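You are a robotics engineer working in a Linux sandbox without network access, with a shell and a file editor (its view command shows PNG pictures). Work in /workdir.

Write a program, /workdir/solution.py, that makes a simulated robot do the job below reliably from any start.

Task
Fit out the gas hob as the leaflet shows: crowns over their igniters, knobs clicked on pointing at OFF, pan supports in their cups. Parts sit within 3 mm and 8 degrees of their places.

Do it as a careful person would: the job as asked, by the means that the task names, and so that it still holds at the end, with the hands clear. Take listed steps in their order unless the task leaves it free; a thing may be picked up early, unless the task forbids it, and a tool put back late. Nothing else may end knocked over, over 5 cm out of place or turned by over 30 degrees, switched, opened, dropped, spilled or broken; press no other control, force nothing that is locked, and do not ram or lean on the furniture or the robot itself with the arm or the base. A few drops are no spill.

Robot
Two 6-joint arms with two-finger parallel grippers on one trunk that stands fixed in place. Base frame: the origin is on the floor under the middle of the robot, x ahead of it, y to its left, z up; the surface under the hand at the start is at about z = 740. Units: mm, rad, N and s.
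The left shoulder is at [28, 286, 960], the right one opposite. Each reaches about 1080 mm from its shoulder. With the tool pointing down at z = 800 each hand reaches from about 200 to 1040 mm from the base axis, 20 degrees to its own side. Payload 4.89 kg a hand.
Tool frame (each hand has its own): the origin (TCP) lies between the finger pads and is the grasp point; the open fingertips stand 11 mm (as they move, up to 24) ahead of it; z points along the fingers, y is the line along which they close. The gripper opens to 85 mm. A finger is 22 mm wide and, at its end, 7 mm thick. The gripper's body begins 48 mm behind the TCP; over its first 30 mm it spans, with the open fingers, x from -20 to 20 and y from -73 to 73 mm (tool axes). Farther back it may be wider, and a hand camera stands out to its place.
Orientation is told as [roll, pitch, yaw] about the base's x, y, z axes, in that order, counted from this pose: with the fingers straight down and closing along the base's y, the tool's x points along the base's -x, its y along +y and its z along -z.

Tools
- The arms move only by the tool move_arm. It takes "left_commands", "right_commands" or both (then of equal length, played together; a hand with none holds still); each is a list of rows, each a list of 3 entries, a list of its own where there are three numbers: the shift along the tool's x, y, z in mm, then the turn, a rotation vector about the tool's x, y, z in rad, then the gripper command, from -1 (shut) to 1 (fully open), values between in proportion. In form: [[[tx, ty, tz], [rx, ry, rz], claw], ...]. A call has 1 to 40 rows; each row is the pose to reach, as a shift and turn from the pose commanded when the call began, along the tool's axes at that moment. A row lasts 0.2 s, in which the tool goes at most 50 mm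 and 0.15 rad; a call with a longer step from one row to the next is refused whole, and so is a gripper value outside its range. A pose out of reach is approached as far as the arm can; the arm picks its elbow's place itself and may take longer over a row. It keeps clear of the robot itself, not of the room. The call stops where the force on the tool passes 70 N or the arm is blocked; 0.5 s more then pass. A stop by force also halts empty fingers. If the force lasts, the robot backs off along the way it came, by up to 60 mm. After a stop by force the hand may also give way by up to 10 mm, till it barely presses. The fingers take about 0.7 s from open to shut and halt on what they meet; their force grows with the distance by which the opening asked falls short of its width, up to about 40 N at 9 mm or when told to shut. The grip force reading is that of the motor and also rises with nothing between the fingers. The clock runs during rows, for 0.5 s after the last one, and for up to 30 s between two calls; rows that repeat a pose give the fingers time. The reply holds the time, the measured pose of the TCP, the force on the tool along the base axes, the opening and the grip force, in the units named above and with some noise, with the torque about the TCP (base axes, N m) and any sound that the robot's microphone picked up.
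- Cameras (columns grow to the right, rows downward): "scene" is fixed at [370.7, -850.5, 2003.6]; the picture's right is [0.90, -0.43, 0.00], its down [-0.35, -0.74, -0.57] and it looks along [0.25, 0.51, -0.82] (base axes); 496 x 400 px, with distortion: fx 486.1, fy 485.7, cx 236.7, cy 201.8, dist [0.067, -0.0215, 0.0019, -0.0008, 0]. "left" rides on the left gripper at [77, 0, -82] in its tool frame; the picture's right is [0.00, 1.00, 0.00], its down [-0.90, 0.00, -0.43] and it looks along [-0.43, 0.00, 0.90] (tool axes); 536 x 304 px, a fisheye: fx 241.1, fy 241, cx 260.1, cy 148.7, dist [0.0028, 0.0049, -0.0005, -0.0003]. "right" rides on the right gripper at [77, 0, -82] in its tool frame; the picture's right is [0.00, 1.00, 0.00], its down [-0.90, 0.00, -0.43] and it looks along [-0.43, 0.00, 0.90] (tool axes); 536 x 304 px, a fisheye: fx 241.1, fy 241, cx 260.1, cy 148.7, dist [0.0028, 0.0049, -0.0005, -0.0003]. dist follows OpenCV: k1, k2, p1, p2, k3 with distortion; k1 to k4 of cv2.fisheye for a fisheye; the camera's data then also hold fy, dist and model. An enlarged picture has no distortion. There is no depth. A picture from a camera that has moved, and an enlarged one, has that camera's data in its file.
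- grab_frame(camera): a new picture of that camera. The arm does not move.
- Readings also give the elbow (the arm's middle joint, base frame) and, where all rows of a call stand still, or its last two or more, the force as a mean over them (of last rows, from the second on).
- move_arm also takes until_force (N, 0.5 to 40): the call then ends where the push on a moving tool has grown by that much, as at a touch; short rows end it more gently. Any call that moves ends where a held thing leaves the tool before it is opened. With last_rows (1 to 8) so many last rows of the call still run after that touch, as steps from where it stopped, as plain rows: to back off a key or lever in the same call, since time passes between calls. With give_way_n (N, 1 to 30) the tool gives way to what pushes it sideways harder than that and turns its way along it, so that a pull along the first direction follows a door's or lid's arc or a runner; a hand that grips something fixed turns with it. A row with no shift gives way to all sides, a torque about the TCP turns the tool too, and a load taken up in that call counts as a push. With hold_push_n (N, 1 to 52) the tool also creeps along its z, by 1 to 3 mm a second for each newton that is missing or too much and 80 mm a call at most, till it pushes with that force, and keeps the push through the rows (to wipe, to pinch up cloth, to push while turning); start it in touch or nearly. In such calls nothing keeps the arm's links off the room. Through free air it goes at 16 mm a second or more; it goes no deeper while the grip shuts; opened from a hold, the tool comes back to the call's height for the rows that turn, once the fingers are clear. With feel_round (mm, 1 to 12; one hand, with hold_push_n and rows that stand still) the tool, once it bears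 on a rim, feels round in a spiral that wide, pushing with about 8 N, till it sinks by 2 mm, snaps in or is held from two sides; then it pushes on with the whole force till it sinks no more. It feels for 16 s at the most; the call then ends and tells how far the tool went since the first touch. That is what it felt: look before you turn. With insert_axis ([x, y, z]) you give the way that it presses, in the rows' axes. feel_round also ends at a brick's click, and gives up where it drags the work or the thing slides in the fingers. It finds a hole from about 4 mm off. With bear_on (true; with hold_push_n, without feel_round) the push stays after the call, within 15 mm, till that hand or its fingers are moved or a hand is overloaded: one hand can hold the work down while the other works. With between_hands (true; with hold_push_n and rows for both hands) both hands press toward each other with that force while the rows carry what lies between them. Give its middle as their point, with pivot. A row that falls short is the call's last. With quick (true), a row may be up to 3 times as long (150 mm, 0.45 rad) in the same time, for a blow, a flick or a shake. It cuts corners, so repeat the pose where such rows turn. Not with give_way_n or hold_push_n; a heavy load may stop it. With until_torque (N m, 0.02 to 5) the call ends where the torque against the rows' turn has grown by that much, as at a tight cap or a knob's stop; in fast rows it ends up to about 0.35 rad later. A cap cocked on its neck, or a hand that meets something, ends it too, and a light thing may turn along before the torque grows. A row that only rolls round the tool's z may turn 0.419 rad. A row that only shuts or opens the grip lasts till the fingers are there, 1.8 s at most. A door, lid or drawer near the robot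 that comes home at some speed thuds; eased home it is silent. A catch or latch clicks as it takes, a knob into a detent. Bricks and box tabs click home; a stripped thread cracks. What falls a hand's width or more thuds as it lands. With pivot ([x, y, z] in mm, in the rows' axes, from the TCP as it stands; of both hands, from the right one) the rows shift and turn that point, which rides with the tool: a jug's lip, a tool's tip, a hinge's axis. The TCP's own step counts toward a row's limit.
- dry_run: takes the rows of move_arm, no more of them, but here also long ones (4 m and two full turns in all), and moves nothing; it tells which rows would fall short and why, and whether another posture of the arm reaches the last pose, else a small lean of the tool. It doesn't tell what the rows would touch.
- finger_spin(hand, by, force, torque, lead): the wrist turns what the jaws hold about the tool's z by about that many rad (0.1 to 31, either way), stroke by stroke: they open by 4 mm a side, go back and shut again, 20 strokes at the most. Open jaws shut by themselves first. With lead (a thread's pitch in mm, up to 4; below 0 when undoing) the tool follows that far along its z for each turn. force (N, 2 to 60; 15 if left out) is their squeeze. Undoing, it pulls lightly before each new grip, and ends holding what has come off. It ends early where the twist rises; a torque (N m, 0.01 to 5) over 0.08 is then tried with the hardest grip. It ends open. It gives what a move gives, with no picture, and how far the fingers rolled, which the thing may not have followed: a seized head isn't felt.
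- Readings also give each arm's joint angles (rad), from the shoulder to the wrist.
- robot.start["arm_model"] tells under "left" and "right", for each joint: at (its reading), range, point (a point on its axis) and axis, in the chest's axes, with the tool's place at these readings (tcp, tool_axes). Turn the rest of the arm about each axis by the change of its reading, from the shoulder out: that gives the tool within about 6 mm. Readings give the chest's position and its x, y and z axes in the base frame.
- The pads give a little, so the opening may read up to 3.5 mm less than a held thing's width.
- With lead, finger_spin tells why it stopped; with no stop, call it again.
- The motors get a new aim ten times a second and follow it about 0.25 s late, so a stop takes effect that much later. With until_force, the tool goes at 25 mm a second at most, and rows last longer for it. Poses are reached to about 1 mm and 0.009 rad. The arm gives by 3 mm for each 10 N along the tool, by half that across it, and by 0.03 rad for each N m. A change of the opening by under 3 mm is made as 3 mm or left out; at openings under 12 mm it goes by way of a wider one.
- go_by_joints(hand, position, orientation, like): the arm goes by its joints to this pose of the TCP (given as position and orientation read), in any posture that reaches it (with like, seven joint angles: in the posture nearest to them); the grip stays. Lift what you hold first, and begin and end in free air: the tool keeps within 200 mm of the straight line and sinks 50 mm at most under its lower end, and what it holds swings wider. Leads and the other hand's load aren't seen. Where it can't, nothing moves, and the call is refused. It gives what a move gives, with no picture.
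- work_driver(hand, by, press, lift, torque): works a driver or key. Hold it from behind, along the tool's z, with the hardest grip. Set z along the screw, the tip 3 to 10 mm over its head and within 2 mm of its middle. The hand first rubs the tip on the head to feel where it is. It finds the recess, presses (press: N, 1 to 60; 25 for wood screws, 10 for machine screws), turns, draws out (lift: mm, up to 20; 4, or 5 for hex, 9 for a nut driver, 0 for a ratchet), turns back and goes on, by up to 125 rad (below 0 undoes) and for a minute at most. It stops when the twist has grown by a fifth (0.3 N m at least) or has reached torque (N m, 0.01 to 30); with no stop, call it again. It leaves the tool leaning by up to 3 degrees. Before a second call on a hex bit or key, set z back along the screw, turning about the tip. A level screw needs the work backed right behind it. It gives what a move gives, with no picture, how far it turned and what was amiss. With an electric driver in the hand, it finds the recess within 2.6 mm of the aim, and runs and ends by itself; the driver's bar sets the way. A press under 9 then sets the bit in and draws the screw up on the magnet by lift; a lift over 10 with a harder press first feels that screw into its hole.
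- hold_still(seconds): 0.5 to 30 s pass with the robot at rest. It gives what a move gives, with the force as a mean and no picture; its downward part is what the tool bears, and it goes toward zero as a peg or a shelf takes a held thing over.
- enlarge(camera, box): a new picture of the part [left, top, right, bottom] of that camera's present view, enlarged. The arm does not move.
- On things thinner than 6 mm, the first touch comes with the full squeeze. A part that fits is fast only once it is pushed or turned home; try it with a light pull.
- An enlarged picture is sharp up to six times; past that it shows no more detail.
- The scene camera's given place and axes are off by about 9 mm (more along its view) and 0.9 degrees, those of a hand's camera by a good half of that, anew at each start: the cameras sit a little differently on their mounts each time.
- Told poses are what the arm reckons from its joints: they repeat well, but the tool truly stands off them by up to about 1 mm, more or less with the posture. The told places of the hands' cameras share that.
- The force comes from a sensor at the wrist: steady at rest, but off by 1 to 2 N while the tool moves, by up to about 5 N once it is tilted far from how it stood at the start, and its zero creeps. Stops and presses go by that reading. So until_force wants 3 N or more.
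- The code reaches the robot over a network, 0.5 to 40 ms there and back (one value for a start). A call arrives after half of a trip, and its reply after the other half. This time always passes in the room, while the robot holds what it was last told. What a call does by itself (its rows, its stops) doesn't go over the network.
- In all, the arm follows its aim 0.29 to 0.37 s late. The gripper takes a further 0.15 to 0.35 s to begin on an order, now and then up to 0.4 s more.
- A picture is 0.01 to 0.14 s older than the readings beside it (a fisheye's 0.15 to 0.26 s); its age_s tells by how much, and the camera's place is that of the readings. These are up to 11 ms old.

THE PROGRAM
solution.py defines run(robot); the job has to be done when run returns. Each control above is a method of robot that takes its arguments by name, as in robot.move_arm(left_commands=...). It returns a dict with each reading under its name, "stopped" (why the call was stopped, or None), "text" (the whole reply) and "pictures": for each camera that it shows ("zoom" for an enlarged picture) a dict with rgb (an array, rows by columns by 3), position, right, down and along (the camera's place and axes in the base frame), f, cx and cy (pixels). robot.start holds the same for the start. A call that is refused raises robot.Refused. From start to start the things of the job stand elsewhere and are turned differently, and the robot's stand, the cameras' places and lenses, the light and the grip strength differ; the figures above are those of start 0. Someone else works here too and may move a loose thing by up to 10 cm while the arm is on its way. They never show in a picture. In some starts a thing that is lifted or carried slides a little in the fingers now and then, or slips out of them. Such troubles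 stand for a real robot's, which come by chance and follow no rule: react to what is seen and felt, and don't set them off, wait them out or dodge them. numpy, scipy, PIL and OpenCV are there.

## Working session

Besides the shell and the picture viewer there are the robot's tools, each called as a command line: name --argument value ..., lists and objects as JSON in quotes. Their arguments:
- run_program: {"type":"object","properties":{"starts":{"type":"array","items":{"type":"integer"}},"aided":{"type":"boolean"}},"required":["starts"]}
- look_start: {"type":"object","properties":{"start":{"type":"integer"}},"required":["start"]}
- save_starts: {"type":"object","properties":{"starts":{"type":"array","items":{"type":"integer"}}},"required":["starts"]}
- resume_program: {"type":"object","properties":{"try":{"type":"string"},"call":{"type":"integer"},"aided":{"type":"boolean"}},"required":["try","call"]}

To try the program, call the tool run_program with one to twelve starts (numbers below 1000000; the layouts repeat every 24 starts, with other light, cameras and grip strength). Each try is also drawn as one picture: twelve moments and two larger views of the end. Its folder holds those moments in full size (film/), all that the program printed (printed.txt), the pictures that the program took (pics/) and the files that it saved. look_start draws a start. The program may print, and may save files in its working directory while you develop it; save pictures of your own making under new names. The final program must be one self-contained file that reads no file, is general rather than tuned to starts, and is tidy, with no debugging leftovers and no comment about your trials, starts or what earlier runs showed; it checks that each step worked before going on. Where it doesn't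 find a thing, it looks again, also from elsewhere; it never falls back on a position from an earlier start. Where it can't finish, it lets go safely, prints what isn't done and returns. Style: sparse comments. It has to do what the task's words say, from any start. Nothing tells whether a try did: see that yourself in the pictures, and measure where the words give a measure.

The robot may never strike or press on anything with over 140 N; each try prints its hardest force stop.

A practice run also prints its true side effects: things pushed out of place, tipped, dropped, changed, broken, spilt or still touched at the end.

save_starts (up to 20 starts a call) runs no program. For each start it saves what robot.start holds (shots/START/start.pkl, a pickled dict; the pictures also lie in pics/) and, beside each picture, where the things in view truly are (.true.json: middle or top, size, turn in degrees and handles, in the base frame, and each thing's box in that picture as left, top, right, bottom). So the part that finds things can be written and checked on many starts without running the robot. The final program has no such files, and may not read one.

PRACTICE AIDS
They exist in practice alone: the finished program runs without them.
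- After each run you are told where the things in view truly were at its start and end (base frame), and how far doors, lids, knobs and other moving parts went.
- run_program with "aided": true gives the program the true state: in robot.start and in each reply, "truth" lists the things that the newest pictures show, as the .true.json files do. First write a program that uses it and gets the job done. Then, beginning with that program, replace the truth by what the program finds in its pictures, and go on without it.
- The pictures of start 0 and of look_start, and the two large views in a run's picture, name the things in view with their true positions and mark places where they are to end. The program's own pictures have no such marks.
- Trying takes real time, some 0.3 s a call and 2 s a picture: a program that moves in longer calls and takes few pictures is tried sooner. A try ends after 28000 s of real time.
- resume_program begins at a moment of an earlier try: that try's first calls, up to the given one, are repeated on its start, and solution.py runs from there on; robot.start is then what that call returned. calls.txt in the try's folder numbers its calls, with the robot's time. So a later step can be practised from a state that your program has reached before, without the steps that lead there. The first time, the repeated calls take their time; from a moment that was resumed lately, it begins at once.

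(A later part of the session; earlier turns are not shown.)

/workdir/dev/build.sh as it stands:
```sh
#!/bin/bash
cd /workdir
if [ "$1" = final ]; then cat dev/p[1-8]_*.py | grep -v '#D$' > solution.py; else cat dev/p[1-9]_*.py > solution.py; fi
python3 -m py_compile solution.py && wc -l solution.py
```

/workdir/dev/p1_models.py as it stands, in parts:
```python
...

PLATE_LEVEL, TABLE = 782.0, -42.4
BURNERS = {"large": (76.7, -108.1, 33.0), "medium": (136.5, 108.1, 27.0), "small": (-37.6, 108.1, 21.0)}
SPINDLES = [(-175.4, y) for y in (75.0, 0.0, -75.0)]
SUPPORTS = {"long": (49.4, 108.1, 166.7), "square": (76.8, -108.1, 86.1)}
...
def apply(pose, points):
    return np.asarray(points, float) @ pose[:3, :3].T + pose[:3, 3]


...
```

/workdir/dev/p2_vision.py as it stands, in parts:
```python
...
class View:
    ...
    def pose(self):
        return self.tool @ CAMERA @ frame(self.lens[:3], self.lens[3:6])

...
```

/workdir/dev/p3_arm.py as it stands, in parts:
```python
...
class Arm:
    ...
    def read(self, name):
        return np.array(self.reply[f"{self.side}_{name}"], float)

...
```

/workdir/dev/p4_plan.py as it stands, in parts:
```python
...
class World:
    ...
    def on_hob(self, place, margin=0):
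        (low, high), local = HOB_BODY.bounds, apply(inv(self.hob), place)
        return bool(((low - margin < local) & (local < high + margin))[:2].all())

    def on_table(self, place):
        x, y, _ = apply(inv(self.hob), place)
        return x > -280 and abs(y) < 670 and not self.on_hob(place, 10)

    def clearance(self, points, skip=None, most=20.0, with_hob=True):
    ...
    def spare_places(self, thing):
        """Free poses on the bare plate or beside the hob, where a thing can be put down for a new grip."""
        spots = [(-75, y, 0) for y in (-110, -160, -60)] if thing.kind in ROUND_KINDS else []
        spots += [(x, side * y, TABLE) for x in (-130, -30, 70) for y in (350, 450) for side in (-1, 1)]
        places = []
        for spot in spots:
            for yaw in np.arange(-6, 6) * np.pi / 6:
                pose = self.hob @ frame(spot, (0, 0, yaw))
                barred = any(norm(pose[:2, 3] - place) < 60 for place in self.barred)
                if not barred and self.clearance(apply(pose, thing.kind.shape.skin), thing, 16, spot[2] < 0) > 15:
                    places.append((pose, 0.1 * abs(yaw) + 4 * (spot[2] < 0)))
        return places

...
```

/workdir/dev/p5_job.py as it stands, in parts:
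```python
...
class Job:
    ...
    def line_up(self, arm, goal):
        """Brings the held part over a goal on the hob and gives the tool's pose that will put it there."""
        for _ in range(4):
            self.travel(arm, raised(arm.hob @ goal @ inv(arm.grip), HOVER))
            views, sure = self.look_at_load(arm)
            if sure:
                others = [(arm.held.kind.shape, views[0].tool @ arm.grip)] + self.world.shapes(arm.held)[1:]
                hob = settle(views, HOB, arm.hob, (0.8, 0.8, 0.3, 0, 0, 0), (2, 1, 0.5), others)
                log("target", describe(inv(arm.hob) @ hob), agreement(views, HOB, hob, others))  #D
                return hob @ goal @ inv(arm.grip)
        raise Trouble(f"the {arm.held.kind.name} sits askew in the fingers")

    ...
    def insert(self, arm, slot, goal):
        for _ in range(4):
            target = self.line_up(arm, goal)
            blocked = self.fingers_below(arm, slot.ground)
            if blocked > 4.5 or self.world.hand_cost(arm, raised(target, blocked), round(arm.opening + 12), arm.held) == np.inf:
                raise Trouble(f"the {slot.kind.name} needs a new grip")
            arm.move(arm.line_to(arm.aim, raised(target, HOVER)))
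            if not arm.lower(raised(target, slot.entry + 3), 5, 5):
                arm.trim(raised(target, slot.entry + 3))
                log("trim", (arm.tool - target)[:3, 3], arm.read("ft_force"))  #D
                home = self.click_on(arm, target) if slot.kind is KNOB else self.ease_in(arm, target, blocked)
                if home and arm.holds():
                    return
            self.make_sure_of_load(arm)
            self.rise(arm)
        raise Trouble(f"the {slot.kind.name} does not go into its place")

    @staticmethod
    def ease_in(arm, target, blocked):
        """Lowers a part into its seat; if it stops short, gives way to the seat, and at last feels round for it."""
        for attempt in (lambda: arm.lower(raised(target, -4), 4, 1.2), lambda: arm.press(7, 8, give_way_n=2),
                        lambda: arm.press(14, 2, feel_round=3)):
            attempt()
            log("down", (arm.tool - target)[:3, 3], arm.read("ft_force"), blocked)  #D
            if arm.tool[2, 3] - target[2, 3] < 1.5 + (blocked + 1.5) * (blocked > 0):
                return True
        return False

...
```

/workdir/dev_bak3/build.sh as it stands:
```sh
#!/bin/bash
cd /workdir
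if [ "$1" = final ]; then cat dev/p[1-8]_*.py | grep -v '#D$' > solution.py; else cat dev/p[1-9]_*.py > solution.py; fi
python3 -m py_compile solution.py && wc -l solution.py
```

```bash
cd /workdir; python3 - <<'E'
def sub(f,a,b):
    s=open(f).read(); assert s.count(a)==1,(f,a,s.count(a)); open(f,"w").write(s.replace(a,b))
sub("dev/p1_models.py","PLATE_LEVEL, TABLE = 782.0, -42.4\n","PLATE_LEVEL, TABLE = 782.0, -42.4\nTABLE_FRONT, TABLE_SIDE = -268.0, 650.0\n")
sub("dev/p4_plan.py",'''    def on_table(self, place):
        x, y, _ = apply(inv(self.hob), place)
        return x > -280 and abs(y) < 670 and not self.on_hob(place, 10)
''','''    def within_table(self, points, margin):
        x, y, _ = apply(inv(self.hob), points).T
        return bool(np.all((x > TABLE_FRONT + margin) & (np.abs(y) < TABLE_SIDE - margin)))

    def on_table(self, place):
        return self.within_table(place, -15) and not self.on_hob(place, 10)
''')
sub("dev/p4_plan.py",'''                barred = any(norm(pose[:2, 3] - place) < 60 for place in self.barred)
                if not barred and self.clearance(apply(pose, thing.kind.shape.skin), thing, 16, spot[2] < 0) > 15:
''','''                points = apply(pose, thing.kind.shape.skin)
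                barred = any(norm(pose[:2, 3] - place) < 60 for place in self.barred)
                if not barred and self.within_table(points, 12) and self.clearance(points, thing, 16, spot[2] < 0) > 15:
''')
sub("dev/p5_job.py",'''        for _ in range(4):
            target = self.line_up(arm, goal)
''','''        for play in (1.5, 2, 3, 3):
            target = self.line_up(arm, goal)
''')
sub("dev/p5_job.py","self.ease_in(arm, target, blocked)","self.ease_in(arm, target, play + (blocked + 1.5) * (blocked > 0))")
sub("dev/p5_job.py","def ease_in(arm, target, blocked):","def ease_in(arm, target, play):")
sub("dev/p5_job.py",'arm.read("ft_force"), blocked)  #D','arm.read("ft_force"), play)  #D')
sub("dev/p5_job.py","target[2, 3] < 1.5 + (blocked + 1.5) * (blocked > 0):","target[2, 3] < play:")
E
dev/build.sh; cat dev/summ.py | head -30
```

```text
1740 solution.py
import sys,glob,re
for d in sorted(glob.glob(f"/workdir/runs/{sys.argv[1]}*")):
    L=[l.rstrip() for l in open(d+"/log.txt")]
    print("###",d.split("/")[-1], "picks",sum(l.startswith("==") for l in L), "relays",sum(l.startswith("==") and " False " in l for l in L))
    cur=""; last=""
    for l in L:
        if l.startswith("   #"): last=l.strip().split()[0]; continue
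        if l.startswith("=="): cur=" ".join(l.split()[1:4]); trims=0
        if l.startswith("inspect"): cur=l
        flag=None
        n=[float(x) for x in re.findall(r"-?\d+\.?\d*(?:e-?\d+)?",l)]
        if l.startswith(("TROUBLE","CRASH")): flag=1
        if l.startswith("held") and (max(map(abs,n[:3]))>3 or max(map(abs,n[3:6]))>3.5 or n[6]<(0.55 if "crown" in cur else 0.7)): flag=1
        if l.startswith("sight") and (max(map(abs,n[:3]))>3 or n[6]<(0.5 if "crown" in cur else 0.66)): flag=1
        if l.startswith("seated?") and (max(map(abs,n[:3]))>1.9 or max(map(abs,n[3:5]))>3): flag=1
        if l.startswith("down") and "knob" not in cur and n[2]>1.8 and prev.startswith("down"): flag=1
        if l.startswith("push") and ("snap" not in l or abs(n[2])>1.8): flag=1
        if l.startswith("target") and max(map(abs,n[:3]))>1.2: flag=1
        if l.startswith("press 14"): flag=1
        if l.startswith("touch") and abs(n[2]-n[3])>2.2: flag=1
        if " lens " in l and sorted(n[11:])[2]<0.75: flag=1
        prev=l
        if flag: print("  ",last,cur,"|",l.replace("the arm was stopped on its way (stopped in row","(row").replace("; the commanded pose is now the measured one","")[:125])
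```

run_program --starts '[107,1,2,7,12,15,17,20,21,22]' --aided true

```text
start 107: the program ran to its end; ended at 784 s after 420 calls; force stops 0; side effects: none; picture: runs/032_start107/film.png
truly, at the start (base frame, mm): small burner crown middle [725.0, -238.0, 750.0], turned -76.0 degrees; small burner cap middle [818.0, -226.0, 747.0], turned -81.0 degrees; medium burner crown middle [729.0, -314.0, 750.0], turned -125.0 degrees; medium burner cap middle [831.0, -311.0, 747.0], turned -162.0 degrees; large burner crown middle [758.0, -434.0, 750.0], turned -124.0 degrees; large burner cap middle [1006.0, -328.0, 747.0], turned 123.0 degrees; knob bezel middle [885.0, -233.0, 744.0], turned -177.0 degrees; knob bezel middle [869.0, -485.0, 744.0], turned 64.0 degrees; knob bezel middle [626.0, -442.0, 744.0], turned 100.0 degrees; long pan support middle [647.0, 441.0, 763.0], turned -95.0 degrees; square pan support middle [572.0, -300.0, 763.0], turned -90.0 degrees; hob knob middle [999.0, 373.0, 754.0], turned -76.0 degrees; hob knob middle [1026.0, 468.0, 754.0], turned -97.0 degrees; hob knob middle [859.0, 609.0, 754.0], turned 81.0 degrees
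truly, at the end (base frame, mm): small burner crown middle [669.0, 173.0, 793.0], turned -90.0 degrees; small burner cap middle [676.0, 173.0, 803.0], turned -51.0 degrees; medium burner crown middle [844.0, 173.0, 793.0], turned -90.0 degrees; medium burner cap middle [852.0, 172.0, 803.0], turned -133.0 degrees; large burner crown middle [785.0, -43.0, 793.0], turned -90.0 degrees; large burner cap middle [793.0, -43.0, 803.0], turned 162.0 degrees; knob bezel middle [540.0, -10.0, 786.0], turned 152.0 degrees; knob bezel middle [540.0, 65.0, 786.0], turned 115.0 degrees; knob bezel middle [540.0, 140.0, 786.0], turned -160.0 degrees; long pan support middle [765.0, 173.0, 805.0], turned -90.0 degrees; square pan support middle [792.0, -43.0, 805.0], turned -90.0 degrees; hob knob middle [540.0, 65.0, 808.0], turned -90.0 degrees; hob knob middle [540.0, -10.0, 808.0], turned -90.0 degrees; hob knob middle [540.0, 140.0, 808.0], turned -90.0 degrees
The hob is fitted out.

start 1: the program ran to its end; ended at 746 s after 396 calls; force stops 0; side effects: none; picture: runs/032_start1/film.png
truly, at the start (base frame, mm): small burner crown middle [731.0, -281.0, 750.0], turned -67.0 degrees; small burner cap middle [815.0, -293.0, 747.0], turned 5.0 degrees; medium burner crown middle [729.0, -364.0, 750.0], turned -125.0 degrees; medium burner cap middle [977.0, -388.0, 747.0], turned -2.0 degrees; large burner crown middle [788.0, -511.0, 750.0], turned 13.0 degrees; large burner cap middle [928.0, -534.0, 747.0], turned 127.0 degrees; knob bezel middle [899.0, -293.0, 744.0], turned -34.0 degrees; knob bezel middle [1086.0, -219.0, 744.0], turned 139.0 degrees; knob bezel middle [861.0, -370.0, 744.0], turned 163.0 degrees; long pan support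 middle [674.0, 402.0, 763.0], turned -85.0 degrees; square pan support middle [562.0, -383.0, 763.0], turned 165.0 degrees; hob knob middle [895.0, 304.0, 754.0], turned 118.0 degrees; hob knob middle [891.0, 362.0, 754.0], turned -85.0 degrees; hob knob middle [901.0, 516.0, 754.0], turned 20.0 degrees
truly, at the end (base frame, mm): small burner crown middle [669.0, 123.0, 793.0], turned -90.0 degrees; small burner cap middle [677.0, 123.0, 803.0], turned 39.0 degrees; medium burner crown middle [845.0, 122.0, 793.0], turned -90.0 degrees; medium burner cap middle [851.0, 122.0, 803.0], turned 39.0 degrees; large burner crown middle [785.0, -93.0, 793.0], turned -90.0 degrees; large burner cap middle [791.0, -93.0, 803.0], turned 126.0 degrees; knob bezel middle [540.0, 15.0, 786.0], turned -3.0 degrees; knob bezel middle [540.0, -60.0, 786.0], turned -67.0 degrees; knob bezel middle [540.0, 90.0, 786.0], turned -157.0 degrees; long pan support middle [765.0, 123.0, 805.0], turned -90.0 degrees; square pan support middle [792.0, -93.0, 805.0], turned -180.0 degrees; hob knob middle [540.0, 15.0, 808.0], turned -90.0 degrees; hob knob middle [540.0, 90.0, 808.0], turned -90.0 degrees; hob knob middle [540.0, -60.0, 808.0], turned -90.0 degrees
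The hob is fitted out.

start 2: the program ran to its end; ended at 852 s after 416 calls; force stops 0; side effects: none; picture: runs/032_start2/film.png
truly, at the start (base frame, mm): small burner crown middle [720.0, -282.0, 750.0], turned 80.0 degrees; small burner cap middle [807.0, -274.0, 747.0], turned -4.0 degrees; medium burner crown middle [791.0, -367.0, 750.0], turned -6.0 degrees; medium burner cap middle [957.0, -297.0, 747.0], turned 17.0 degrees; large burner crown middle [769.0, -566.0, 750.0], turned -94.0 degrees; large burner cap middle [899.0, -533.0, 747.0], turned 138.0 degrees; knob bezel middle [874.0, -278.0, 744.0], turned 162.0 degrees; knob bezel middle [742.0, -454.0, 744.0], turned -106.0 degrees; knob bezel middle [1107.0, -349.0, 744.0], turned 93.0 degrees; long pan support middle [687.0, 370.0, 763.0], turned -93.0 degrees; square pan support middle [574.0, -385.0, 763.0], turned -88.0 degrees; hob knob middle [914.0, 325.0, 754.0], turned 103.0 degrees; hob knob middle [1022.0, 373.0, 754.0], turned -126.0 degrees; hob knob middle [960.0, 462.0, 754.0], turned 54.0 degrees
truly, at the end (base frame, mm): small burner crown middle [670.0, 123.0, 793.0], turned -90.0 degrees; small burner cap middle [677.0, 123.0, 803.0], turned -54.0 degrees; medium burner crown middle [845.0, 122.0, 793.0], turned -90.0 degrees; medium burner cap middle [852.0, 122.0, 803.0], turned 37.0 degrees; large burner crown middle [785.0, -93.0, 793.0], turned -89.0 degrees; large burner cap middle [792.0, -93.0, 803.0], turned -142.0 degrees; knob bezel middle [540.0, 15.0, 786.0], turned 122.0 degrees; knob bezel middle [540.0, 90.0, 786.0], turned -56.0 degrees; knob bezel middle [540.0, -60.0, 786.0], turned -107.0 degrees; long pan support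 middle [765.0, 123.0, 805.0], turned -90.0 degrees; square pan support middle [792.0, -94.0, 805.0], turned -90.0 degrees; hob knob middle [540.0, 90.0, 808.0], turned -90.0 degrees; hob knob middle [540.0, -60.0, 808.0], turned -90.0 degrees; hob knob middle [540.0, 15.0, 808.0], turned -90.0 degrees
The hob is fitted out.

start 7: the program ran to its end; ended at 742 s after 388 calls; force stops 0; side effects: none; picture: runs/032_start7/film.png
truly, at the start (base frame, mm): small burner crown middle [740.0, -209.0, 750.0], turned 110.0 degrees; small burner cap middle [848.0, -204.0, 747.0], turned -154.0 degrees; medium burner crown middle [757.0, -300.0, 750.0], turned -6.0 degrees; medium burner cap middle [1053.0, -267.0, 747.0], turned 106.0 degrees; large burner crown middle [738.0, -396.0, 750.0], turned -75.0 degrees; large burner cap middle [1014.0, -499.0, 747.0], turned -166.0 degrees; knob bezel middle [924.0, -237.0, 744.0], turned 155.0 degrees; knob bezel middle [825.0, -371.0, 744.0], turned -177.0 degrees; knob bezel middle [888.0, -333.0, 744.0], turned -91.0 degrees; long pan support middle [642.0, 477.0, 763.0], turned -93.0 degrees; square pan support middle [546.0, -306.0, 763.0], turned 81.0 degrees; hob knob middle [935.0, 356.0, 754.0], turned 72.0 degrees; hob knob middle [902.0, 416.0, 754.0], turned -155.0 degrees; hob knob middle [764.0, 617.0, 754.0], turned 173.0 degrees
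truly, at the end (base frame, mm): small burner crown middle [670.0, 173.0, 793.0], turned -90.0 degrees; small burner cap middle [677.0, 173.0, 803.0], turned 156.0 degrees; medium burner crown middle [844.0, 173.0, 793.0], turned -89.0 degrees; medium burner cap middle [852.0, 173.0, 803.0], turned 142.0 degrees; large burner crown middle [785.0, -43.0, 793.0], turned -90.0 degrees; large burner cap middle [792.0, -43.0, 803.0], turned -52.0 degrees; knob bezel middle [540.0, -10.0, 786.0], turned 135.0 degrees; knob bezel middle [540.0, 140.0, 786.0], turned -137.0 degrees; knob bezel middle [540.0, 65.0, 786.0], turned -61.0 degrees; long pan support middle [765.0, 173.0, 805.0], turned -90.0 degrees; square pan support middle [792.0, -43.0, 805.0], turned 90.0 degrees; hob knob middle [540.0, -10.0, 808.0], turned -90.0 degrees; hob knob middle [540.0, 65.0, 808.0], turned -90.0 degrees; hob knob middle [540.0, 140.0, 808.0], turned -90.0 degrees
The hob is fitted out.

start 12: the program ran to its end; ended at 828 s after 429 calls; force stops 0; side effects: none; picture: runs/032_start12/film.png
truly, at the start (base frame, mm): small burner crown middle [607.0, 113.0, 750.0], turned 152.0 degrees; small burner cap middle [683.0, 80.0, 747.0], turned -67.0 degrees; medium burner crown middle [597.0, 12.0, 750.0], turned 94.0 degrees; medium burner cap middle [698.0, 3.0, 747.0], turned -85.0 degrees; large burner crown middle [525.0, -116.0, 750.0], turned 23.0 degrees; large burner cap middle [814.0, 64.0, 747.0], turned -117.0 degrees; knob bezel middle [976.0, 93.0, 744.0], turned 50.0 degrees; knob bezel middle [672.0, -99.0, 744.0], turned -150.0 degrees; knob bezel middle [857.0, -81.0, 744.0], turned -105.0 degrees; long pan support middle [507.0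, 792.0, 763.0], turned -90.0 degrees; square pan support middle [411.0, 61.0, 763.0], turned -87.0 degrees; hob knob middle [805.0, 738.0, 754.0], turned 46.0 degrees; hob knob middle [854.0, 798.0, 754.0], turned -83.0 degrees; hob knob middle [718.0, 949.0, 754.0], turned -71.0 degrees
truly, at the end (base frame, mm): small burner crown middle [520.0, 523.0, 793.0], turned -90.0 degrees; small burner cap middle [527.0, 523.0, 803.0], turned -12.0 degrees; medium burner crown middle [695.0, 523.0, 793.0], turned -90.0 degrees; medium burner cap middle [702.0, 523.0, 803.0], turned -35.0 degrees; large burner crown middle [634.0, 307.0, 793.0], turned -90.0 degrees; large burner cap middle [641.0, 306.0, 803.0], turned -98.0 degrees; knob bezel middle [390.0, 340.0, 786.0], turned -90.0 degrees; knob bezel middle [390.0, 490.0, 786.0], turned -90.0 degrees; knob bezel middle [390.0, 415.0, 786.0], turned -76.0 degrees; long pan support middle [615.0, 523.0, 805.0], turned -90.0 degrees; square pan support middle [642.0, 306.0, 805.0], turned -90.0 degrees; hob knob middle [390.0, 415.0, 808.0], turned -90.0 degrees; hob knob middle [390.0, 340.0, 808.0], turned -90.0 degrees; hob knob middle [390.0, 490.0, 808.0], turned -90.0 degrees
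The hob is fitted out.

start 15: the program ran to its end; ended at 780 s after 397 calls; force stops 0; side effects: none; picture: runs/032_start15/film.png
truly, at the start (base frame, mm): small burner crown middle [753.0, -335.0, 750.0], turned 163.0 degrees; small burner cap middle [955.0, -305.0, 747.0], turned 50.0 degrees; medium burner crown middle [797.0, -462.0, 750.0], turned -5.0 degrees; medium burner cap middle [928.0, -392.0, 747.0], turned -90.0 degrees; large burner crown middle [743.0, -586.0, 750.0], turned -123.0 degrees; large burner cap middle [853.0, -606.0, 747.0], turned -107.0 degrees; knob bezel middle [1107.0, -288.0, 744.0], turned 153.0 degrees; knob bezel middle [842.0, -308.0, 744.0], turned -129.0 degrees; knob bezel middle [1040.0, -549.0, 744.0], turned -129.0 degrees; long pan support middle [656.0, 374.0, 763.0], turned -91.0 degrees; square pan support middle [561.0, -441.0, 763.0], turned -87.0 degrees; hob knob middle [973.0, 279.0, 754.0], turned -107.0 degrees; hob knob middle [916.0, 404.0, 754.0], turned -123.0 degrees; hob knob middle [879.0, 488.0, 754.0], turned -53.0 degrees
truly, at the end (base frame, mm): small burner crown middle [669.0, 73.0, 793.0], turned -90.0 degrees; small burner cap middle [675.0, 73.0, 803.0], turned 150.0 degrees; medium burner crown middle [845.0, 73.0, 793.0], turned -91.0 degrees; medium burner cap middle [851.0, 73.0, 803.0], turned -60.0 degrees; large burner crown middle [784.0, -144.0, 793.0], turned -90.0 degrees; large burner cap middle [791.0, -143.0, 803.0], turned -77.0 degrees; knob bezel middle [540.0, -110.0, 786.0], turned -47.0 degrees; knob bezel middle [540.0, 40.0, 786.0], turned -8.0 degrees; knob bezel middle [540.0, -35.0, 786.0], turned 71.0 degrees; long pan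 support middle [765.0, 73.0, 805.0], turned -90.0 degrees; square pan support middle [792.0, -143.0, 805.0], turned -90.0 degrees; hob knob middle [540.0, -110.0, 808.0], turned -90.0 degrees; hob knob middle [540.0, -35.0, 808.0], turned -90.0 degrees; hob knob middle [540.0, 40.0, 808.0], turned -90.0 degrees
The hob is fitted out.

start 17: the program ran to its end; ended at 785 s after 406 calls; force stops 0; side effects: none; picture: runs/032_start17/film.png
truly, at the start (base frame, mm): small burner crown middle [717.0, -345.0, 750.0], turned -74.0 degrees; small burner cap middle [601.0, -526.0, 747.0], turned -127.0 degrees; medium burner crown middle [733.0, -425.0, 750.0], turned -116.0 degrees; medium burner cap middle [851.0, -459.0, 747.0], turned -96.0 degrees; large burner crown middle [772.0, -606.0, 750.0], turned 60.0 degrees; large burner cap middle [876.0, -558.0, 747.0], turned 85.0 degrees; knob bezel middle [1045.0, -384.0, 744.0], turned -63.0 degrees; knob bezel middle [879.0, -385.0, 744.0], turned 164.0 degrees; knob bezel middle [1099.0, -495.0, 744.0], turned -102.0 degrees; long pan support middle [617.0, 403.0, 763.0], turned 155.0 degrees; square pan support middle [564.0, -385.0, 763.0], turned -89.0 degrees; hob knob middle [1035.0, 324.0, 754.0], turned -135.0 degrees; hob knob middle [956.0, 297.0, 754.0], turned -143.0 degrees; hob knob middle [816.0, 389.0, 754.0], turned 106.0 degrees
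truly, at the end (base frame, mm): small burner crown middle [669.0, 73.0, 793.0], turned -90.0 degrees; small burner cap middle [677.0, 72.0, 803.0], turned -27.0 degrees; medium burner crown middle [844.0, 73.0, 793.0], turned -90.0 degrees; medium burner cap middle [851.0, 72.0, 803.0], turned -56.0 degrees; large burner crown middle [785.0, -144.0, 793.0], turned -91.0 degrees; large burner cap middle [794.0, -145.0, 803.0], turned 134.0 degrees; knob bezel middle [540.0, -35.0, 786.0], turned 127.0 degrees; knob bezel middle [540.0, 40.0, 786.0], turned -155.0 degrees; knob bezel middle [540.0, -110.0, 786.0], turned 66.0 degrees; long pan support middle [765.0, 73.0, 805.0], turned 90.0 degrees; square pan support middle [792.0, -143.0, 805.0], turned -90.0 degrees; hob knob middle [540.0, -110.0, 808.0], turned -90.0 degrees; hob knob middle [540.0, -35.0, 808.0], turned -90.0 degrees; hob knob middle [540.0, 40.0, 808.0], turned -90.0 degrees
The hob is fitted out.

start 20: the program ran to its end; ended at 868 s after 440 calls; force stops 0; side effects: none; picture: runs/032_start20/film.png
truly, at the start (base frame, mm): small burner crown middle [726.0, -336.0, 750.0], turned -75.0 degrees; small burner cap middle [834.0, -335.0, 747.0], turned -104.0 degrees; medium burner crown middle [760.0, -466.0, 750.0], turned -152.0 degrees; medium burner cap middle [846.0, -452.0, 747.0], turned -85.0 degrees; large burner crown middle [713.0, -603.0, 750.0], turned -72.0 degrees; large burner cap middle [848.0, -580.0, 747.0], turned 69.0 degrees; knob bezel middle [1081.0, -337.0, 744.0], turned -104.0 degrees; knob bezel middle [943.0, -324.0, 744.0], turned 142.0 degrees; knob bezel middle [933.0, -482.0, 744.0], turned 75.0 degrees; long pan support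 middle [638.0, 323.0, 763.0], turned -92.0 degrees; square pan support middle [569.0, -447.0, 763.0], turned -87.0 degrees; hob knob middle [1066.0, 252.0, 754.0], turned -169.0 degrees; hob knob middle [962.0, 314.0, 754.0], turned 44.0 degrees; hob knob middle [926.0, 497.0, 754.0], turned -71.0 degrees
truly, at the end (base frame, mm): small burner crown middle [669.0, 73.0, 793.0], turned -90.0 degrees; small burner cap middle [677.0, 73.0, 803.0], turned -34.0 degrees; medium burner crown middle [844.0, 72.0, 793.0], turned -90.0 degrees; medium burner cap middle [851.0, 72.0, 803.0], turned -58.0 degrees; large burner crown middle [785.0, -143.0, 793.0], turned -90.0 degrees; large burner cap middle [792.0, -143.0, 803.0], turned 59.0 degrees; knob bezel middle [540.0, -110.0, 786.0], turned 56.0 degrees; knob bezel middle [540.0, -35.0, 786.0], turned -130.0 degrees; knob bezel middle [540.0, 40.0, 786.0], turned 115.0 degrees; long pan support middle [765.0, 72.0, 805.0], turned -90.0 degrees; square pan support middle [792.0, -144.0, 805.0], turned -90.0 degrees; hob knob middle [540.0, -110.0, 808.0], turned -90.0 degrees; hob knob middle [540.0, -35.0, 808.0], turned -90.0 degrees; hob knob middle [540.0, 40.0, 808.0], turned -91.0 degrees
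The hob is fitted out.

start 21: the program ran to its end; ended at 907 s after 473 calls; force stops 0; side effects: none; picture: runs/032_start21/film.png
truly, at the start (base frame, mm): small burner crown middle [737.0, -233.0, 750.0], turned -65.0 degrees; small burner cap middle [812.0, -278.0, 747.0], turned -92.0 degrees; medium burner crown middle [713.0, -316.0, 750.0], turned -126.0 degrees; medium burner cap middle [932.0, -254.0, 747.0], turned -78.0 degrees; large burner crown middle [722.0, -423.0, 750.0], turned -38.0 degrees; large burner cap middle [1042.0, -257.0, 747.0], turned 143.0 degrees; knob bezel middle [917.0, -421.0, 744.0], turned -177.0 degrees; knob bezel middle [831.0, -352.0, 744.0], turned 90.0 degrees; knob bezel middle [906.0, -525.0, 744.0], turned 83.0 degrees; long pan support middle [643.0, 447.0, 763.0], turned -90.0 degrees; square pan support middle [562.0, -286.0, 763.0], turned -92.0 degrees; hob knob middle [1049.0, 287.0, 754.0], turned 87.0 degrees; hob knob middle [950.0, 370.0, 754.0], turned 80.0 degrees; hob knob middle [890.0, 539.0, 754.0], turned 173.0 degrees
truly, at the end (base frame, mm): small burner crown middle [670.0, 173.0, 793.0], turned -90.0 degrees; small burner cap middle [677.0, 173.0, 803.0], turned 144.0 degrees; medium burner crown middle [844.0, 173.0, 793.0], turned -90.0 degrees; medium burner cap middle [852.0, 173.0, 803.0], turned -57.0 degrees; large burner crown middle [784.0, -43.0, 793.0], turned -90.0 degrees; large burner cap middle [792.0, -43.0, 803.0], turned 164.0 degrees; knob bezel middle [540.0, -10.0, 786.0], turned -137.0 degrees; knob bezel middle [540.0, 140.0, 786.0], turned 126.0 degrees; knob bezel middle [540.0, 65.0, 786.0], turned 133.0 degrees; long pan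 support middle [765.0, 172.0, 805.0], turned -90.0 degrees; square pan support middle [791.0, -43.0, 805.0], turned -90.0 degrees; hob knob middle [540.0, -10.0, 808.0], turned -90.0 degrees; hob knob middle [540.0, 65.0, 808.0], turned -90.0 degrees; hob knob middle [540.0, 140.0, 808.0], turned -91.0 degrees
The hob is fitted out.

start 22: the program ran to its end; ended at 838 s after 433 calls; force stops 0; side effects: none; picture: runs/032_start22/film.png
truly, at the start (base frame, mm): small burner crown middle [730.0, -199.0, 750.0], turned 72.0 degrees; small burner cap middle [863.0, -215.0, 747.0], turned -102.0 degrees; medium burner crown middle [834.0, -313.0, 750.0], turned -149.0 degrees; medium burner cap middle [1040.0, -344.0, 747.0], turned 103.0 degrees; large burner crown middle [635.0, -454.0, 750.0], turned 29.0 degrees; large burner cap middle [858.0, -502.0, 747.0], turned 106.0 degrees; knob bezel middle [942.0, -305.0, 744.0], turned -14.0 degrees; knob bezel middle [970.0, -233.0, 744.0], turned 76.0 degrees; knob bezel middle [936.0, -394.0, 744.0], turned -11.0 degrees; long pan support middle [639.0, 478.0, 763.0], turned 68.0 degrees; square pan support middle [572.0, -300.0, 763.0], turned -90.0 degrees; hob knob middle [1056.0, 286.0, 754.0], turned -51.0 degrees; hob knob middle [962.0, 398.0, 754.0], turned 63.0 degrees; hob knob middle [872.0, 444.0, 754.0], turned 179.0 degrees
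truly, at the end (base frame, mm): small burner crown middle [669.0, 173.0, 793.0], turned -90.0 degrees; small burner cap middle [676.0, 173.0, 803.0], turned -142.0 degrees; medium burner crown middle [844.0, 173.0, 793.0], turned -90.0 degrees; medium burner cap middle [853.0, 173.0, 803.0], turned 132.0 degrees; large burner crown middle [784.0, -43.0, 793.0], turned -90.0 degrees; large burner cap middle [791.0, -42.0, 803.0], turned 86.0 degrees; knob bezel middle [540.0, 65.0, 786.0], turned 17.0 degrees; knob bezel middle [540.0, -11.0, 786.0], turned -114.0 degrees; knob bezel middle [540.0, 140.0, 786.0], turned 30.0 degrees; long pan support middle [765.0, 174.0, 805.0], turned 90.0 degrees; square pan support middle [792.0, -44.0, 805.0], turned -90.0 degrees; hob knob middle [540.0, -10.0, 808.0], turned -90.0 degrees; hob knob middle [540.0, 65.0, 808.0], turned -90.0 degrees; hob knob middle [540.0, 140.0, 808.0], turned -90.0 degrees
The hob is fitted out.
```

```bash
cd /workdir; python3 dev/summ.py 032
```

```text
### 032_start1 picks 14 relays 0
   #057 right knob left | held [0.61 -0.23 -7.20 | 0.1 1.3 -0.1] 0.915 12.1
   #058 right knob left | push [ 0.93  0.18 -2.49] [ 3.  -1.6  4.6]  snap
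   #064 long support left | held [-3.21 -0.13 -5.57 | 0.2 4.3 0.0] 0.798 5.9
### 032_start107 picks 17 relays 3
### 032_start12 picks 16 relays 0
   #029 small crown left | TROUBLE (row 6 (left hand): the held thing left the tool) t 231.9 [607.9 132.1 882.4] 0.0
### 032_start15 picks 15 relays 1
   #051 left knob left | push [ 0.2   0.23 -2.66] [ 2.6 -1.8  1.8]  snap
   #062 inspect small cap left | seated? [-0.25 -2.11 -0.70 | 0.1 -0.1 -0.0]
### 032_start17 picks 15 relays 1
   #033 large cap right | press 14 {'feel_round': 3} [ 0.2  0.5 -0.6]   or is held from two sides
   #034 large cap right | seated? [-0.34 2.20 0.78 | 0.1 0.2 -0.0]
   #060 inspect large cap right | seated? [-0.29 2.55 0.41 | 0.2 0.4 -0.0]
   #069 inspect large cap right | seated? [-0.43 2.37 0.43 | 0.4 0.2 0.0]
### 032_start2 picks 16 relays 1
   #033 large cap right | press 14 {'feel_round': 3} [ 2.4  0.1 -0.4]   or is held from two sides
   #034 large cap right | seated? [0.44 -2.45 0.72 | 0.2 0.3 -0.0]
   #034 large cap right | TROUBLE the large cap does not sit right t 319.4 [789.7 -91.7 852.9] 80.9
   #057 middle knob left | push [ 0.25 -0.58 -1.99] [ 2.9 -0.3  4.1]  snap
### 032_start20 picks 17 relays 1
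   #026 medium crown right | TROUBLE (row 5 (right hand): the held thing left the tool) t 193.8 [ 773.8 -451.6  854.3] 5.3
   #038 small crown right | target [-1.31 0.02 0.11 | 0.0 -0.0 -0.0] 0.771
   #041 large cap right | press 14 {'feel_round': 3} [-2.6  0.   5.8]  None
   #042 large cap right | seated? [-2.43 0.29 0.38 | 0.1 0.2 0.0]
   #042 large cap right | TROUBLE the large cap does not sit right t 330.4 [ 794.2 -142.5  853. ] 81.6
   #056 middle bezel right | held [-1.05 1.58 3.82 | 1.8 0.7 0.0] 0.89 40.5
   #062 left knob left | held [0.49 -0.31 -5.56 | -0.1 1.1 0.0] 1.0 12.1
   #062 left knob left | push [ 1.87 -1.24  0.11] [ 1.8 -2.4  2.3]
   #062 left knob left | push [ 2.27 -0.94 -3.29] [ 0.7 -2.2  3.5]  snap
### 032_start21 picks 18 relays 2
   #039 small cap right | TROUBLE (row 5 (right hand): the held thing left the tool) t 369.5 [ 813.2 -249.7  859.5] 33.6
   #068 left knob left | push [ 0.38  0.36 -1.88] [ 1.2 -1.3  4. ]  snap
   #071 middle knob left | push [ 0.09  0.09 -2.67] [ 1.1 -0.6  4.5]  snap
### 032_start22 picks 17 relays 3
### 032_start7 picks 15 relays 0
   #025 large crown right | sight large crown [0.82 -0.11 -0.83 | -0.1 -0.0 -0.0] 0.496
   #027 medium crown left | held [-0.84 -1.00 -0.13 | -0.8 1.5 4.1] 0.644 52.3
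   #035 medium cap right | sight medium cap [7.84 5.03 0.05 | -0.0 0.0 0.0] 0.032
   #035 medium cap right | TROUBLE the medium cap is not where it should be t 322.5 [1046.7 -268.4  803.6] 69.4
```

```bash
cd /workdir; for f in runs/032_start*/log.txt; do echo "# $f"; awk '/^== /{c=($3=="cap"); if(c) printf "%s %s %s", $2,$3,$4} c&&/^held/{printf " held z%s", $4} c&&/^down/{gsub(/[\[\]]/," "); printf " | down %s (F %s, play %s)", $4,$7,$8} c&&/^seated/{print "  " $0; c=0} c&&/TROUBLE/{print " T"; c=0}' $f; done; grep -A14 "== large cap" runs/032_start17/log.txt
```

```text
# runs/032_start1/log.txt
large cap right held z-0.01 | down 0.12 (F 0.8, play 1.5)  seated? [0.37 -0.10 0.34 | 0.1 0.1 0.0]
medium cap right held z-0.13 | down -0.14 (F 0.2, play 1.5)  seated? [0.48 0.34 0.35 | -0.0 0.2 -0.0]
small cap right held z-0.20 | down 0.12 (F 0.6, play 1.5)  seated? [0.34 -0.09 0.26 | -0.0 0.3 -0.0]
# runs/032_start107/log.txt
large cap right held z-0.07 | down 0.35 (F 0.6, play 1.5)  seated? [-1.07 0.10 0.06 | 0.0 -0.3 -0.0]
medium cap right held z0.10 | down 0.53 (F 0.6, play 1.5)  seated? [0.32 0.17 -0.35 | 0.1 -0.1 0.0]
small cap right held z0.01 | down 0.37 (F 0.2, play 1.5)  seated? [0.88 -0.54 -0.01 | 0.3 0.0 -0.0]
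# runs/032_start12/log.txt
large cap left held z0.63 | down 1.58 (F -1., play 1.5) | down 1.48 (F -0.8, play 1.5)  seated? [1.15 0.11 0.89 | 0.1 0.1 0.0]
medium cap left held z-0.52 | down -0.01 (F 1.2, play 1.5)  seated? [-0.05 0.18 0.62 | 0.1 0.1 -0.0]
small cap left held z-0.01 | down 0.33 (F 0.5, play 1.5)  seated? [0.16 -0.60 0.13 | 0.1 0.2 -0.0]
# runs/032_start15/log.txt
large cap right held z0.05 | down 0.65 (F 0., play 1.5)  seated? [-0.31 -0.23 0.57 | 0.1 0.2 0.0]
medium cap right held z0.15 | down 0.75 (F 0.3, play 1.5)  seated? [-0.18 -0.41 0.65 | 0.1 0.1 0.0]
small cap right held z0.23 | down 0.32 (F 0.9, play 1.5)  seated? [-0.69 -1.45 0.24 | 0.5 -0.1 -0.0]
# runs/032_start17/log.txt
large cap right held z1.73 | down 2.19 (F -1.6, play 1.5) | down 1.99 (F 0.2, play 1.5) | down 1.29 (F -0.6, play 1.5)  seated? [-0.34 2.20 0.78 | 0.1 0.2 -0.0]
medium cap right held z0.09 | down 0.74 (F 0.6, play 1.5)  seated? [0.01 -0.12 1.33 | 0.2 0.3 -0.0]
small cap right held z-0.26 | down 0.79 (F 0.5, play 1.5)  seated? [0.20 -0.60 0.64 | 0.4 -0.0 0.0]
# runs/032_start2/log.txt
large cap right held z1.78 | down 3.54 (F 0.7, play 1.5) | down 2.24 (F 0., play 1.5) | down 1.24 (F -0.4, play 1.5)  seated? [0.44 -2.45 0.72 | 0.2 0.3 -0.0]
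large cap right held z0.43 | down 0.87 (F -1.9, play 1.5)  seated? [-0.62 0.71 1.00 | 0.5 0.1 0.0]
medium cap right held z-0.07 | down -0. (F 0.8, play 1.5)  seated? [-0.39 0.56 0.54 | 0.0 0.2 0.0]
small cap right held z0.13 | down 0.39 (F 0.9, play 1.5)  seated? [0.69 0.44 0.38 | -0.5 0.1 -0.0]
# runs/032_start20/log.txt
large cap right held z0.87 | down 2.14 (F -1.8, play 1.5) | down 1.64 (F 0.6, play 1.5) | down 0.34 (F -0.4, play 1.5)  seated? [-2.43 0.29 0.38 | 0.1 0.2 0.0]
large cap right held z0.14 | down 0.47 (F 0.1, play 1.5)  seated? [0.02 -0.31 0.79 | 0.0 0.3 -0.0]
medium cap right held z-0.09 | down 0.49 (F 0.3, play 1.5)  seated? [0.78 -0.02 1.02 | 0.2 0.3 0.0]
small cap right held z-0.34 | down 0.32 (F 0.8, play 1.5)  seated? [-0.59 -0.35 0.33 | 0.4 0.1 0.0]
# runs/032_start21/log.txt
large cap right held z-0.15 | down 0.67 (F -1.3, play 1.5)  seated? [0.18 -0.19 -0.12 | -0.0 -0.0 -0.0]
medium cap right held z-0.15 | down 0.07 (F 0.3, play 1.5)  seated? [-0.11 -0.05 -0.62 | -0.1 0.2 0.0]
small cap right T
small cap left held z-0.33 | down -0.27 (F 0.6, play 1.5)  seated? [0.75 -0.22 -0.21 | 0.0 0.2 -0.0]
# runs/032_start22/log.txt
large cap right held z0.05 | down 0.66 (F -1.7, play 1.5)  seated? [0.84 0.57 0.23 | -0.1 0.2 0.0]
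medium cap right held z0.94 | down 0.08 (F 1., play 1.5)  seated? [-0.35 0.61 -0.69 | 0.0 0.1 0.0]
small cap right held z-0.32 | down 0.57 (F 0.4, play 1.5)  seated? [0.73 0.45 -0.02 | -0.1 -0.1 0.0]
# runs/032_start7/log.txt
large cap right held z-0.08 | down 0.04 (F 0.2, play 1.5)  seated? [-0.37 0.04 -0.25 | 0.1 -0.3 0.0]
medium cap right T
medium cap right held z0.02 | down 0.04 (F 0.5, play 1.5)  seated? [0.32 0.01 -0.08 | 0.1 0.1 0.0]
small cap right held z-0.12 | down 0.32 (F 0.7, play 1.5)  seated? [0.59 0.52 -0.21 | -0.4 -0.1 -0.0]
== large cap right True [ 876.48 -558.18] [-0.    0.    0.02] [ 0.    0.   -0.33] t 248.6
   #032 sight
sight large cap [-0.65 -0.38 -0.03 | 0.0 0.0 0.0] 0.925
shut 69.2 70.0 48.4 [0.5 0.2 0.4]
   #033 held
held [0.07 -0.58 1.73 | -1.1 -2.9 0.0] 0.726 69.2
target [-0.19 0.63 0.21 | -0.0 -0.0 0.0] 0.746
trim [ 0.26  0.13 11.09] [ 0.2 -0.1 -2.1]
down [-0.34  0.13  2.19] [ 0.4  0.2 -1.6] 1.5
press 7 {'give_way_n': 2} [ 1.2 -1.1  4.9]  None
down [-0.04  0.33  1.99] [ 0.2 -0.5  0.2] 1.5
press 14 {'feel_round': 3} [ 0.2  0.5 -0.6]   or is held from two sides; the commanded pose is now the measured one
down [ 2.46 -1.47  1.29] [ 0.2  0.5 -0.6] 1.5
   #034 sight
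sight large cap [-0.34 2.20 0.78 | 0.1 0.2 -0.0] 0.925
```

```bash
cd /workdir; cat > dev/downs.py <<'E'
import sys,glob,re,numpy as np,collections
D=collections.defaultdict(list)
for d in sorted(sum((glob.glob(f"/workdir/runs/{r}*") for r in sys.argv[1:]),[])):
    cur=None;first=False
    for l in open(d+"/log.txt"):
        n=[float(x) for x in re.findall(r"-?\d+\.?\d*(?:e-?\d+)?",l)]
        if l.startswith("== ") and " True " in l: w=l.split(); cur=((w[1]+" " if w[2] in("cap","crown","support") else "")+w[2],w[3]); first=True
        elif l.startswith(("==","inspect")): cur=None
        if not cur: continue
        if l.startswith("down") and first: D[cur,"down z"].append(n[2]); first=False
        if l.startswith("held"): D[cur,"held z"].append(n[2])
        if l.startswith("seated"): D[cur,"seat xy"].append(np.hypot(*n[:2])); D[cur,"seat z"].append(n[2])
for cur in sorted({k[0] for k in D}):
    print(cur,len(D[cur,"down z"]),*["%s %.2f (%.2f..%.2f)"%(q,np.median(D[cur,q]),min(D[cur,q]),max(D[cur,q])) for q in("held z","down z","seat xy","seat z") if D[cur,q]],sep=" | ")
E
python3 dev/downs.py 032; echo; python3 dev/downs.py 023
```

```text
('bezel', 'left') | 2 | held z 0.04 (-0.02..0.11) | down z -0.76 (-0.78..-0.74) | seat xy 0.67 (0.60..0.73) | seat z 0.06 (-0.15..0.27)
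('bezel', 'right') | 28 | held z -0.10 (-0.75..3.82) | down z -0.44 (-0.69..5.81) | seat xy 0.51 (0.05..0.86) | seat z -0.17 (-0.72..0.57)
('knob', 'left') | 25 | held z -0.33 (-7.20..0.94) | down z 0.93 (-0.06..9.24) | seat xy 0.30 (0.07..0.78) | seat z 0.24 (-0.32..0.97)
('knob', 'right') | 5 | held z -0.07 (-0.57..0.11) | down z 1.26 (0.62..8.93) | seat xy 0.18 (0.09..0.39) | seat z 0.19 (-0.41..0.89)
('large cap', 'left') | 1 | held z 0.63 (0.63..0.63) | down z 1.58 (1.58..1.58) | seat xy 1.16 (1.16..1.16) | seat z 0.89 (0.89..0.89)
('large cap', 'right') | 11 | held z 0.05 (-0.15..1.78) | down z 0.66 (0.04..3.54) | seat xy 0.94 (0.26..2.49) | seat z 0.38 (-0.25..1.00)
('large crown', 'left') | 1 | held z -0.03 (-0.03..-0.03) | down z -0.27 (-0.27..-0.27) | seat xy 0.44 (0.44..0.44) | seat z -0.12 (-0.12..-0.12)
('large crown', 'right') | 9 | held z 0.10 (-0.09..0.45) | down z -0.19 (-0.36..0.13) | seat xy 0.66 (0.15..0.97) | seat z -0.42 (-0.83..0.27)
('long support', 'left') | 10 | held z -0.05 (-5.57..0.88) | down z -0.74 (-0.98..-0.41) | seat xy 0.49 (0.15..0.75) | seat z -0.57 (-1.15..-0.33)
('medium cap', 'left') | 1 | held z -0.52 (-0.52..-0.52) | down z -0.01 (-0.01..-0.01) | seat xy 0.19 (0.19..0.19) | seat z 0.62 (0.62..0.62)
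('medium cap', 'right') | 9 | held z 0.02 (-0.15..0.94) | down z 0.08 (-0.14..0.75) | seat xy 0.45 (0.12..0.78) | seat z 0.35 (-0.69..1.33)
('medium crown', 'left') | 5 | held z -0.13 (-0.45..0.36) | down z -0.48 (-0.70..-0.17) | seat xy 0.48 (0.20..0.83) | seat z -0.63 (-0.75..-0.26)
('medium crown', 'right') | 5 | held z -0.02 (-0.16..0.34) | down z -0.38 (-0.56..0.12) | seat xy 0.41 (0.27..0.72) | seat z -0.19 (-0.33..0.33)
('small cap', 'left') | 2 | held z -0.17 (-0.33..-0.01) | down z 0.03 (-0.27..0.33) | seat xy 0.70 (0.62..0.78) | seat z -0.04 (-0.21..0.13)
('small cap', 'right') | 8 | held z -0.16 (-0.34..0.23) | down z 0.34 (0.12..0.79) | seat xy 0.80 (0.35..1.61) | seat z 0.25 (-0.21..0.64)
('small crown', 'left') | 2 | held z -0.18 (-0.47..0.10) | down z -0.47 (-0.66..-0.29) | seat xy 0.93 (0.55..1.31) | seat z -0.28 (-0.52..-0.03)
('small crown', 'right') | 8 | held z -0.23 (-2.91..0.15) | down z -0.48 (-0.89..-0.09) | seat xy 1.03 (0.39..1.41) | seat z -0.45 (-0.70..0.47)
('square support', 'left') | 1 | held z -2.21 (-2.21..-2.21) | down z -0.57 (-0.57..-0.57) | seat xy 0.79 (0.79..0.79) | seat z -0.91 (-0.91..-0.91)
('square support', 'right') | 9 | held z 0.18 (0.01..0.56) | down z -0.65 (-0.85..-0.11) | seat xy 0.24 (0.14..0.73) | seat z -0.94 (-1.79..-0.49)

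('bezel', 'right') | 36 | held z -0.51 (-1.01..0.12) | down z -0.83 (-1.33..4.60) | seat xy 0.43 (0.16..0.98) | seat z -0.06 (-1.08..0.68)
('knob', 'left') | 28 | held z 0.07 (-5.30..0.55) | down z 9.50 (0.85..10.59) | seat xy 0.24 (0.03..0.63) | seat z 0.15 (-0.42..1.11)
('knob', 'right') | 8 | held z -0.46 (-0.79..0.13) | down z 8.06 (-0.09..8.61) | seat xy 0.38 (0.05..0.72) | seat z 0.33 (-0.62..0.77)
('large cap', 'right') | 13 | held z -0.24 (-0.68..1.22) | down z 0.08 (-0.47..2.53) | seat xy 0.87 (0.05..2.40) | seat z 0.60 (-0.55..0.94)
('large crown', 'right') | 12 | held z -0.42 (-0.76..0.02) | down z -0.55 (-0.94..-0.31) | seat xy 0.52 (0.16..1.16) | seat z -0.03 (-0.94..0.42)
('long support', 'left') | 12 | held z 0.73 (0.40..0.92) | down z 1.25 (-0.29..3.16) | seat xy 0.93 (0.21..1.46) | seat z -0.59 (-1.25..-0.21)
('medium cap', 'right') | 12 | held z -0.51 (-1.14..0.11) | down z -0.11 (-0.71..0.54) | seat xy 0.69 (0.20..1.13) | seat z 0.48 (-0.77..1.20)
('medium crown', 'left') | 3 | held z 0.64 (0.22..1.30) | down z 0.37 (0.24..5.77) | seat xy 0.55 (0.20..1.14) | seat z -1.20 (-1.31..-1.11)
('medium crown', 'right') | 9 | held z -0.41 (-0.94..-0.23) | down z -0.96 (-1.18..-0.49) | seat xy 1.05 (0.24..1.15) | seat z -0.19 (-1.22..0.46)
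('small cap', 'right') | 12 | held z -0.46 (-0.66..-0.04) | down z -0.17 (-0.47..0.22) | seat xy 0.68 (0.23..1.57) | seat z 0.12 (-0.49..0.62)
('small crown', 'left') | 1 | held z -0.06 (-0.06..-0.06) | down z 0.86 (0.86..0.86) | seat xy 1.24 (1.24..1.24) | seat z 0.12 (0.12..0.12)
('small crown', 'right') | 11 | held z -0.39 (-0.82..0.44) | down z -0.74 (-1.20..-0.17) | seat xy 0.58 (0.36..1.28) | seat z -0.04 (-0.62..0.54)
('square support', 'right') | 12 | held z -0.54 (-2.90..0.14) | down z -1.33 (-1.54..-0.67) | seat xy 0.61 (0.06..1.16) | seat z -0.92 (-1.72..-0.50)
```

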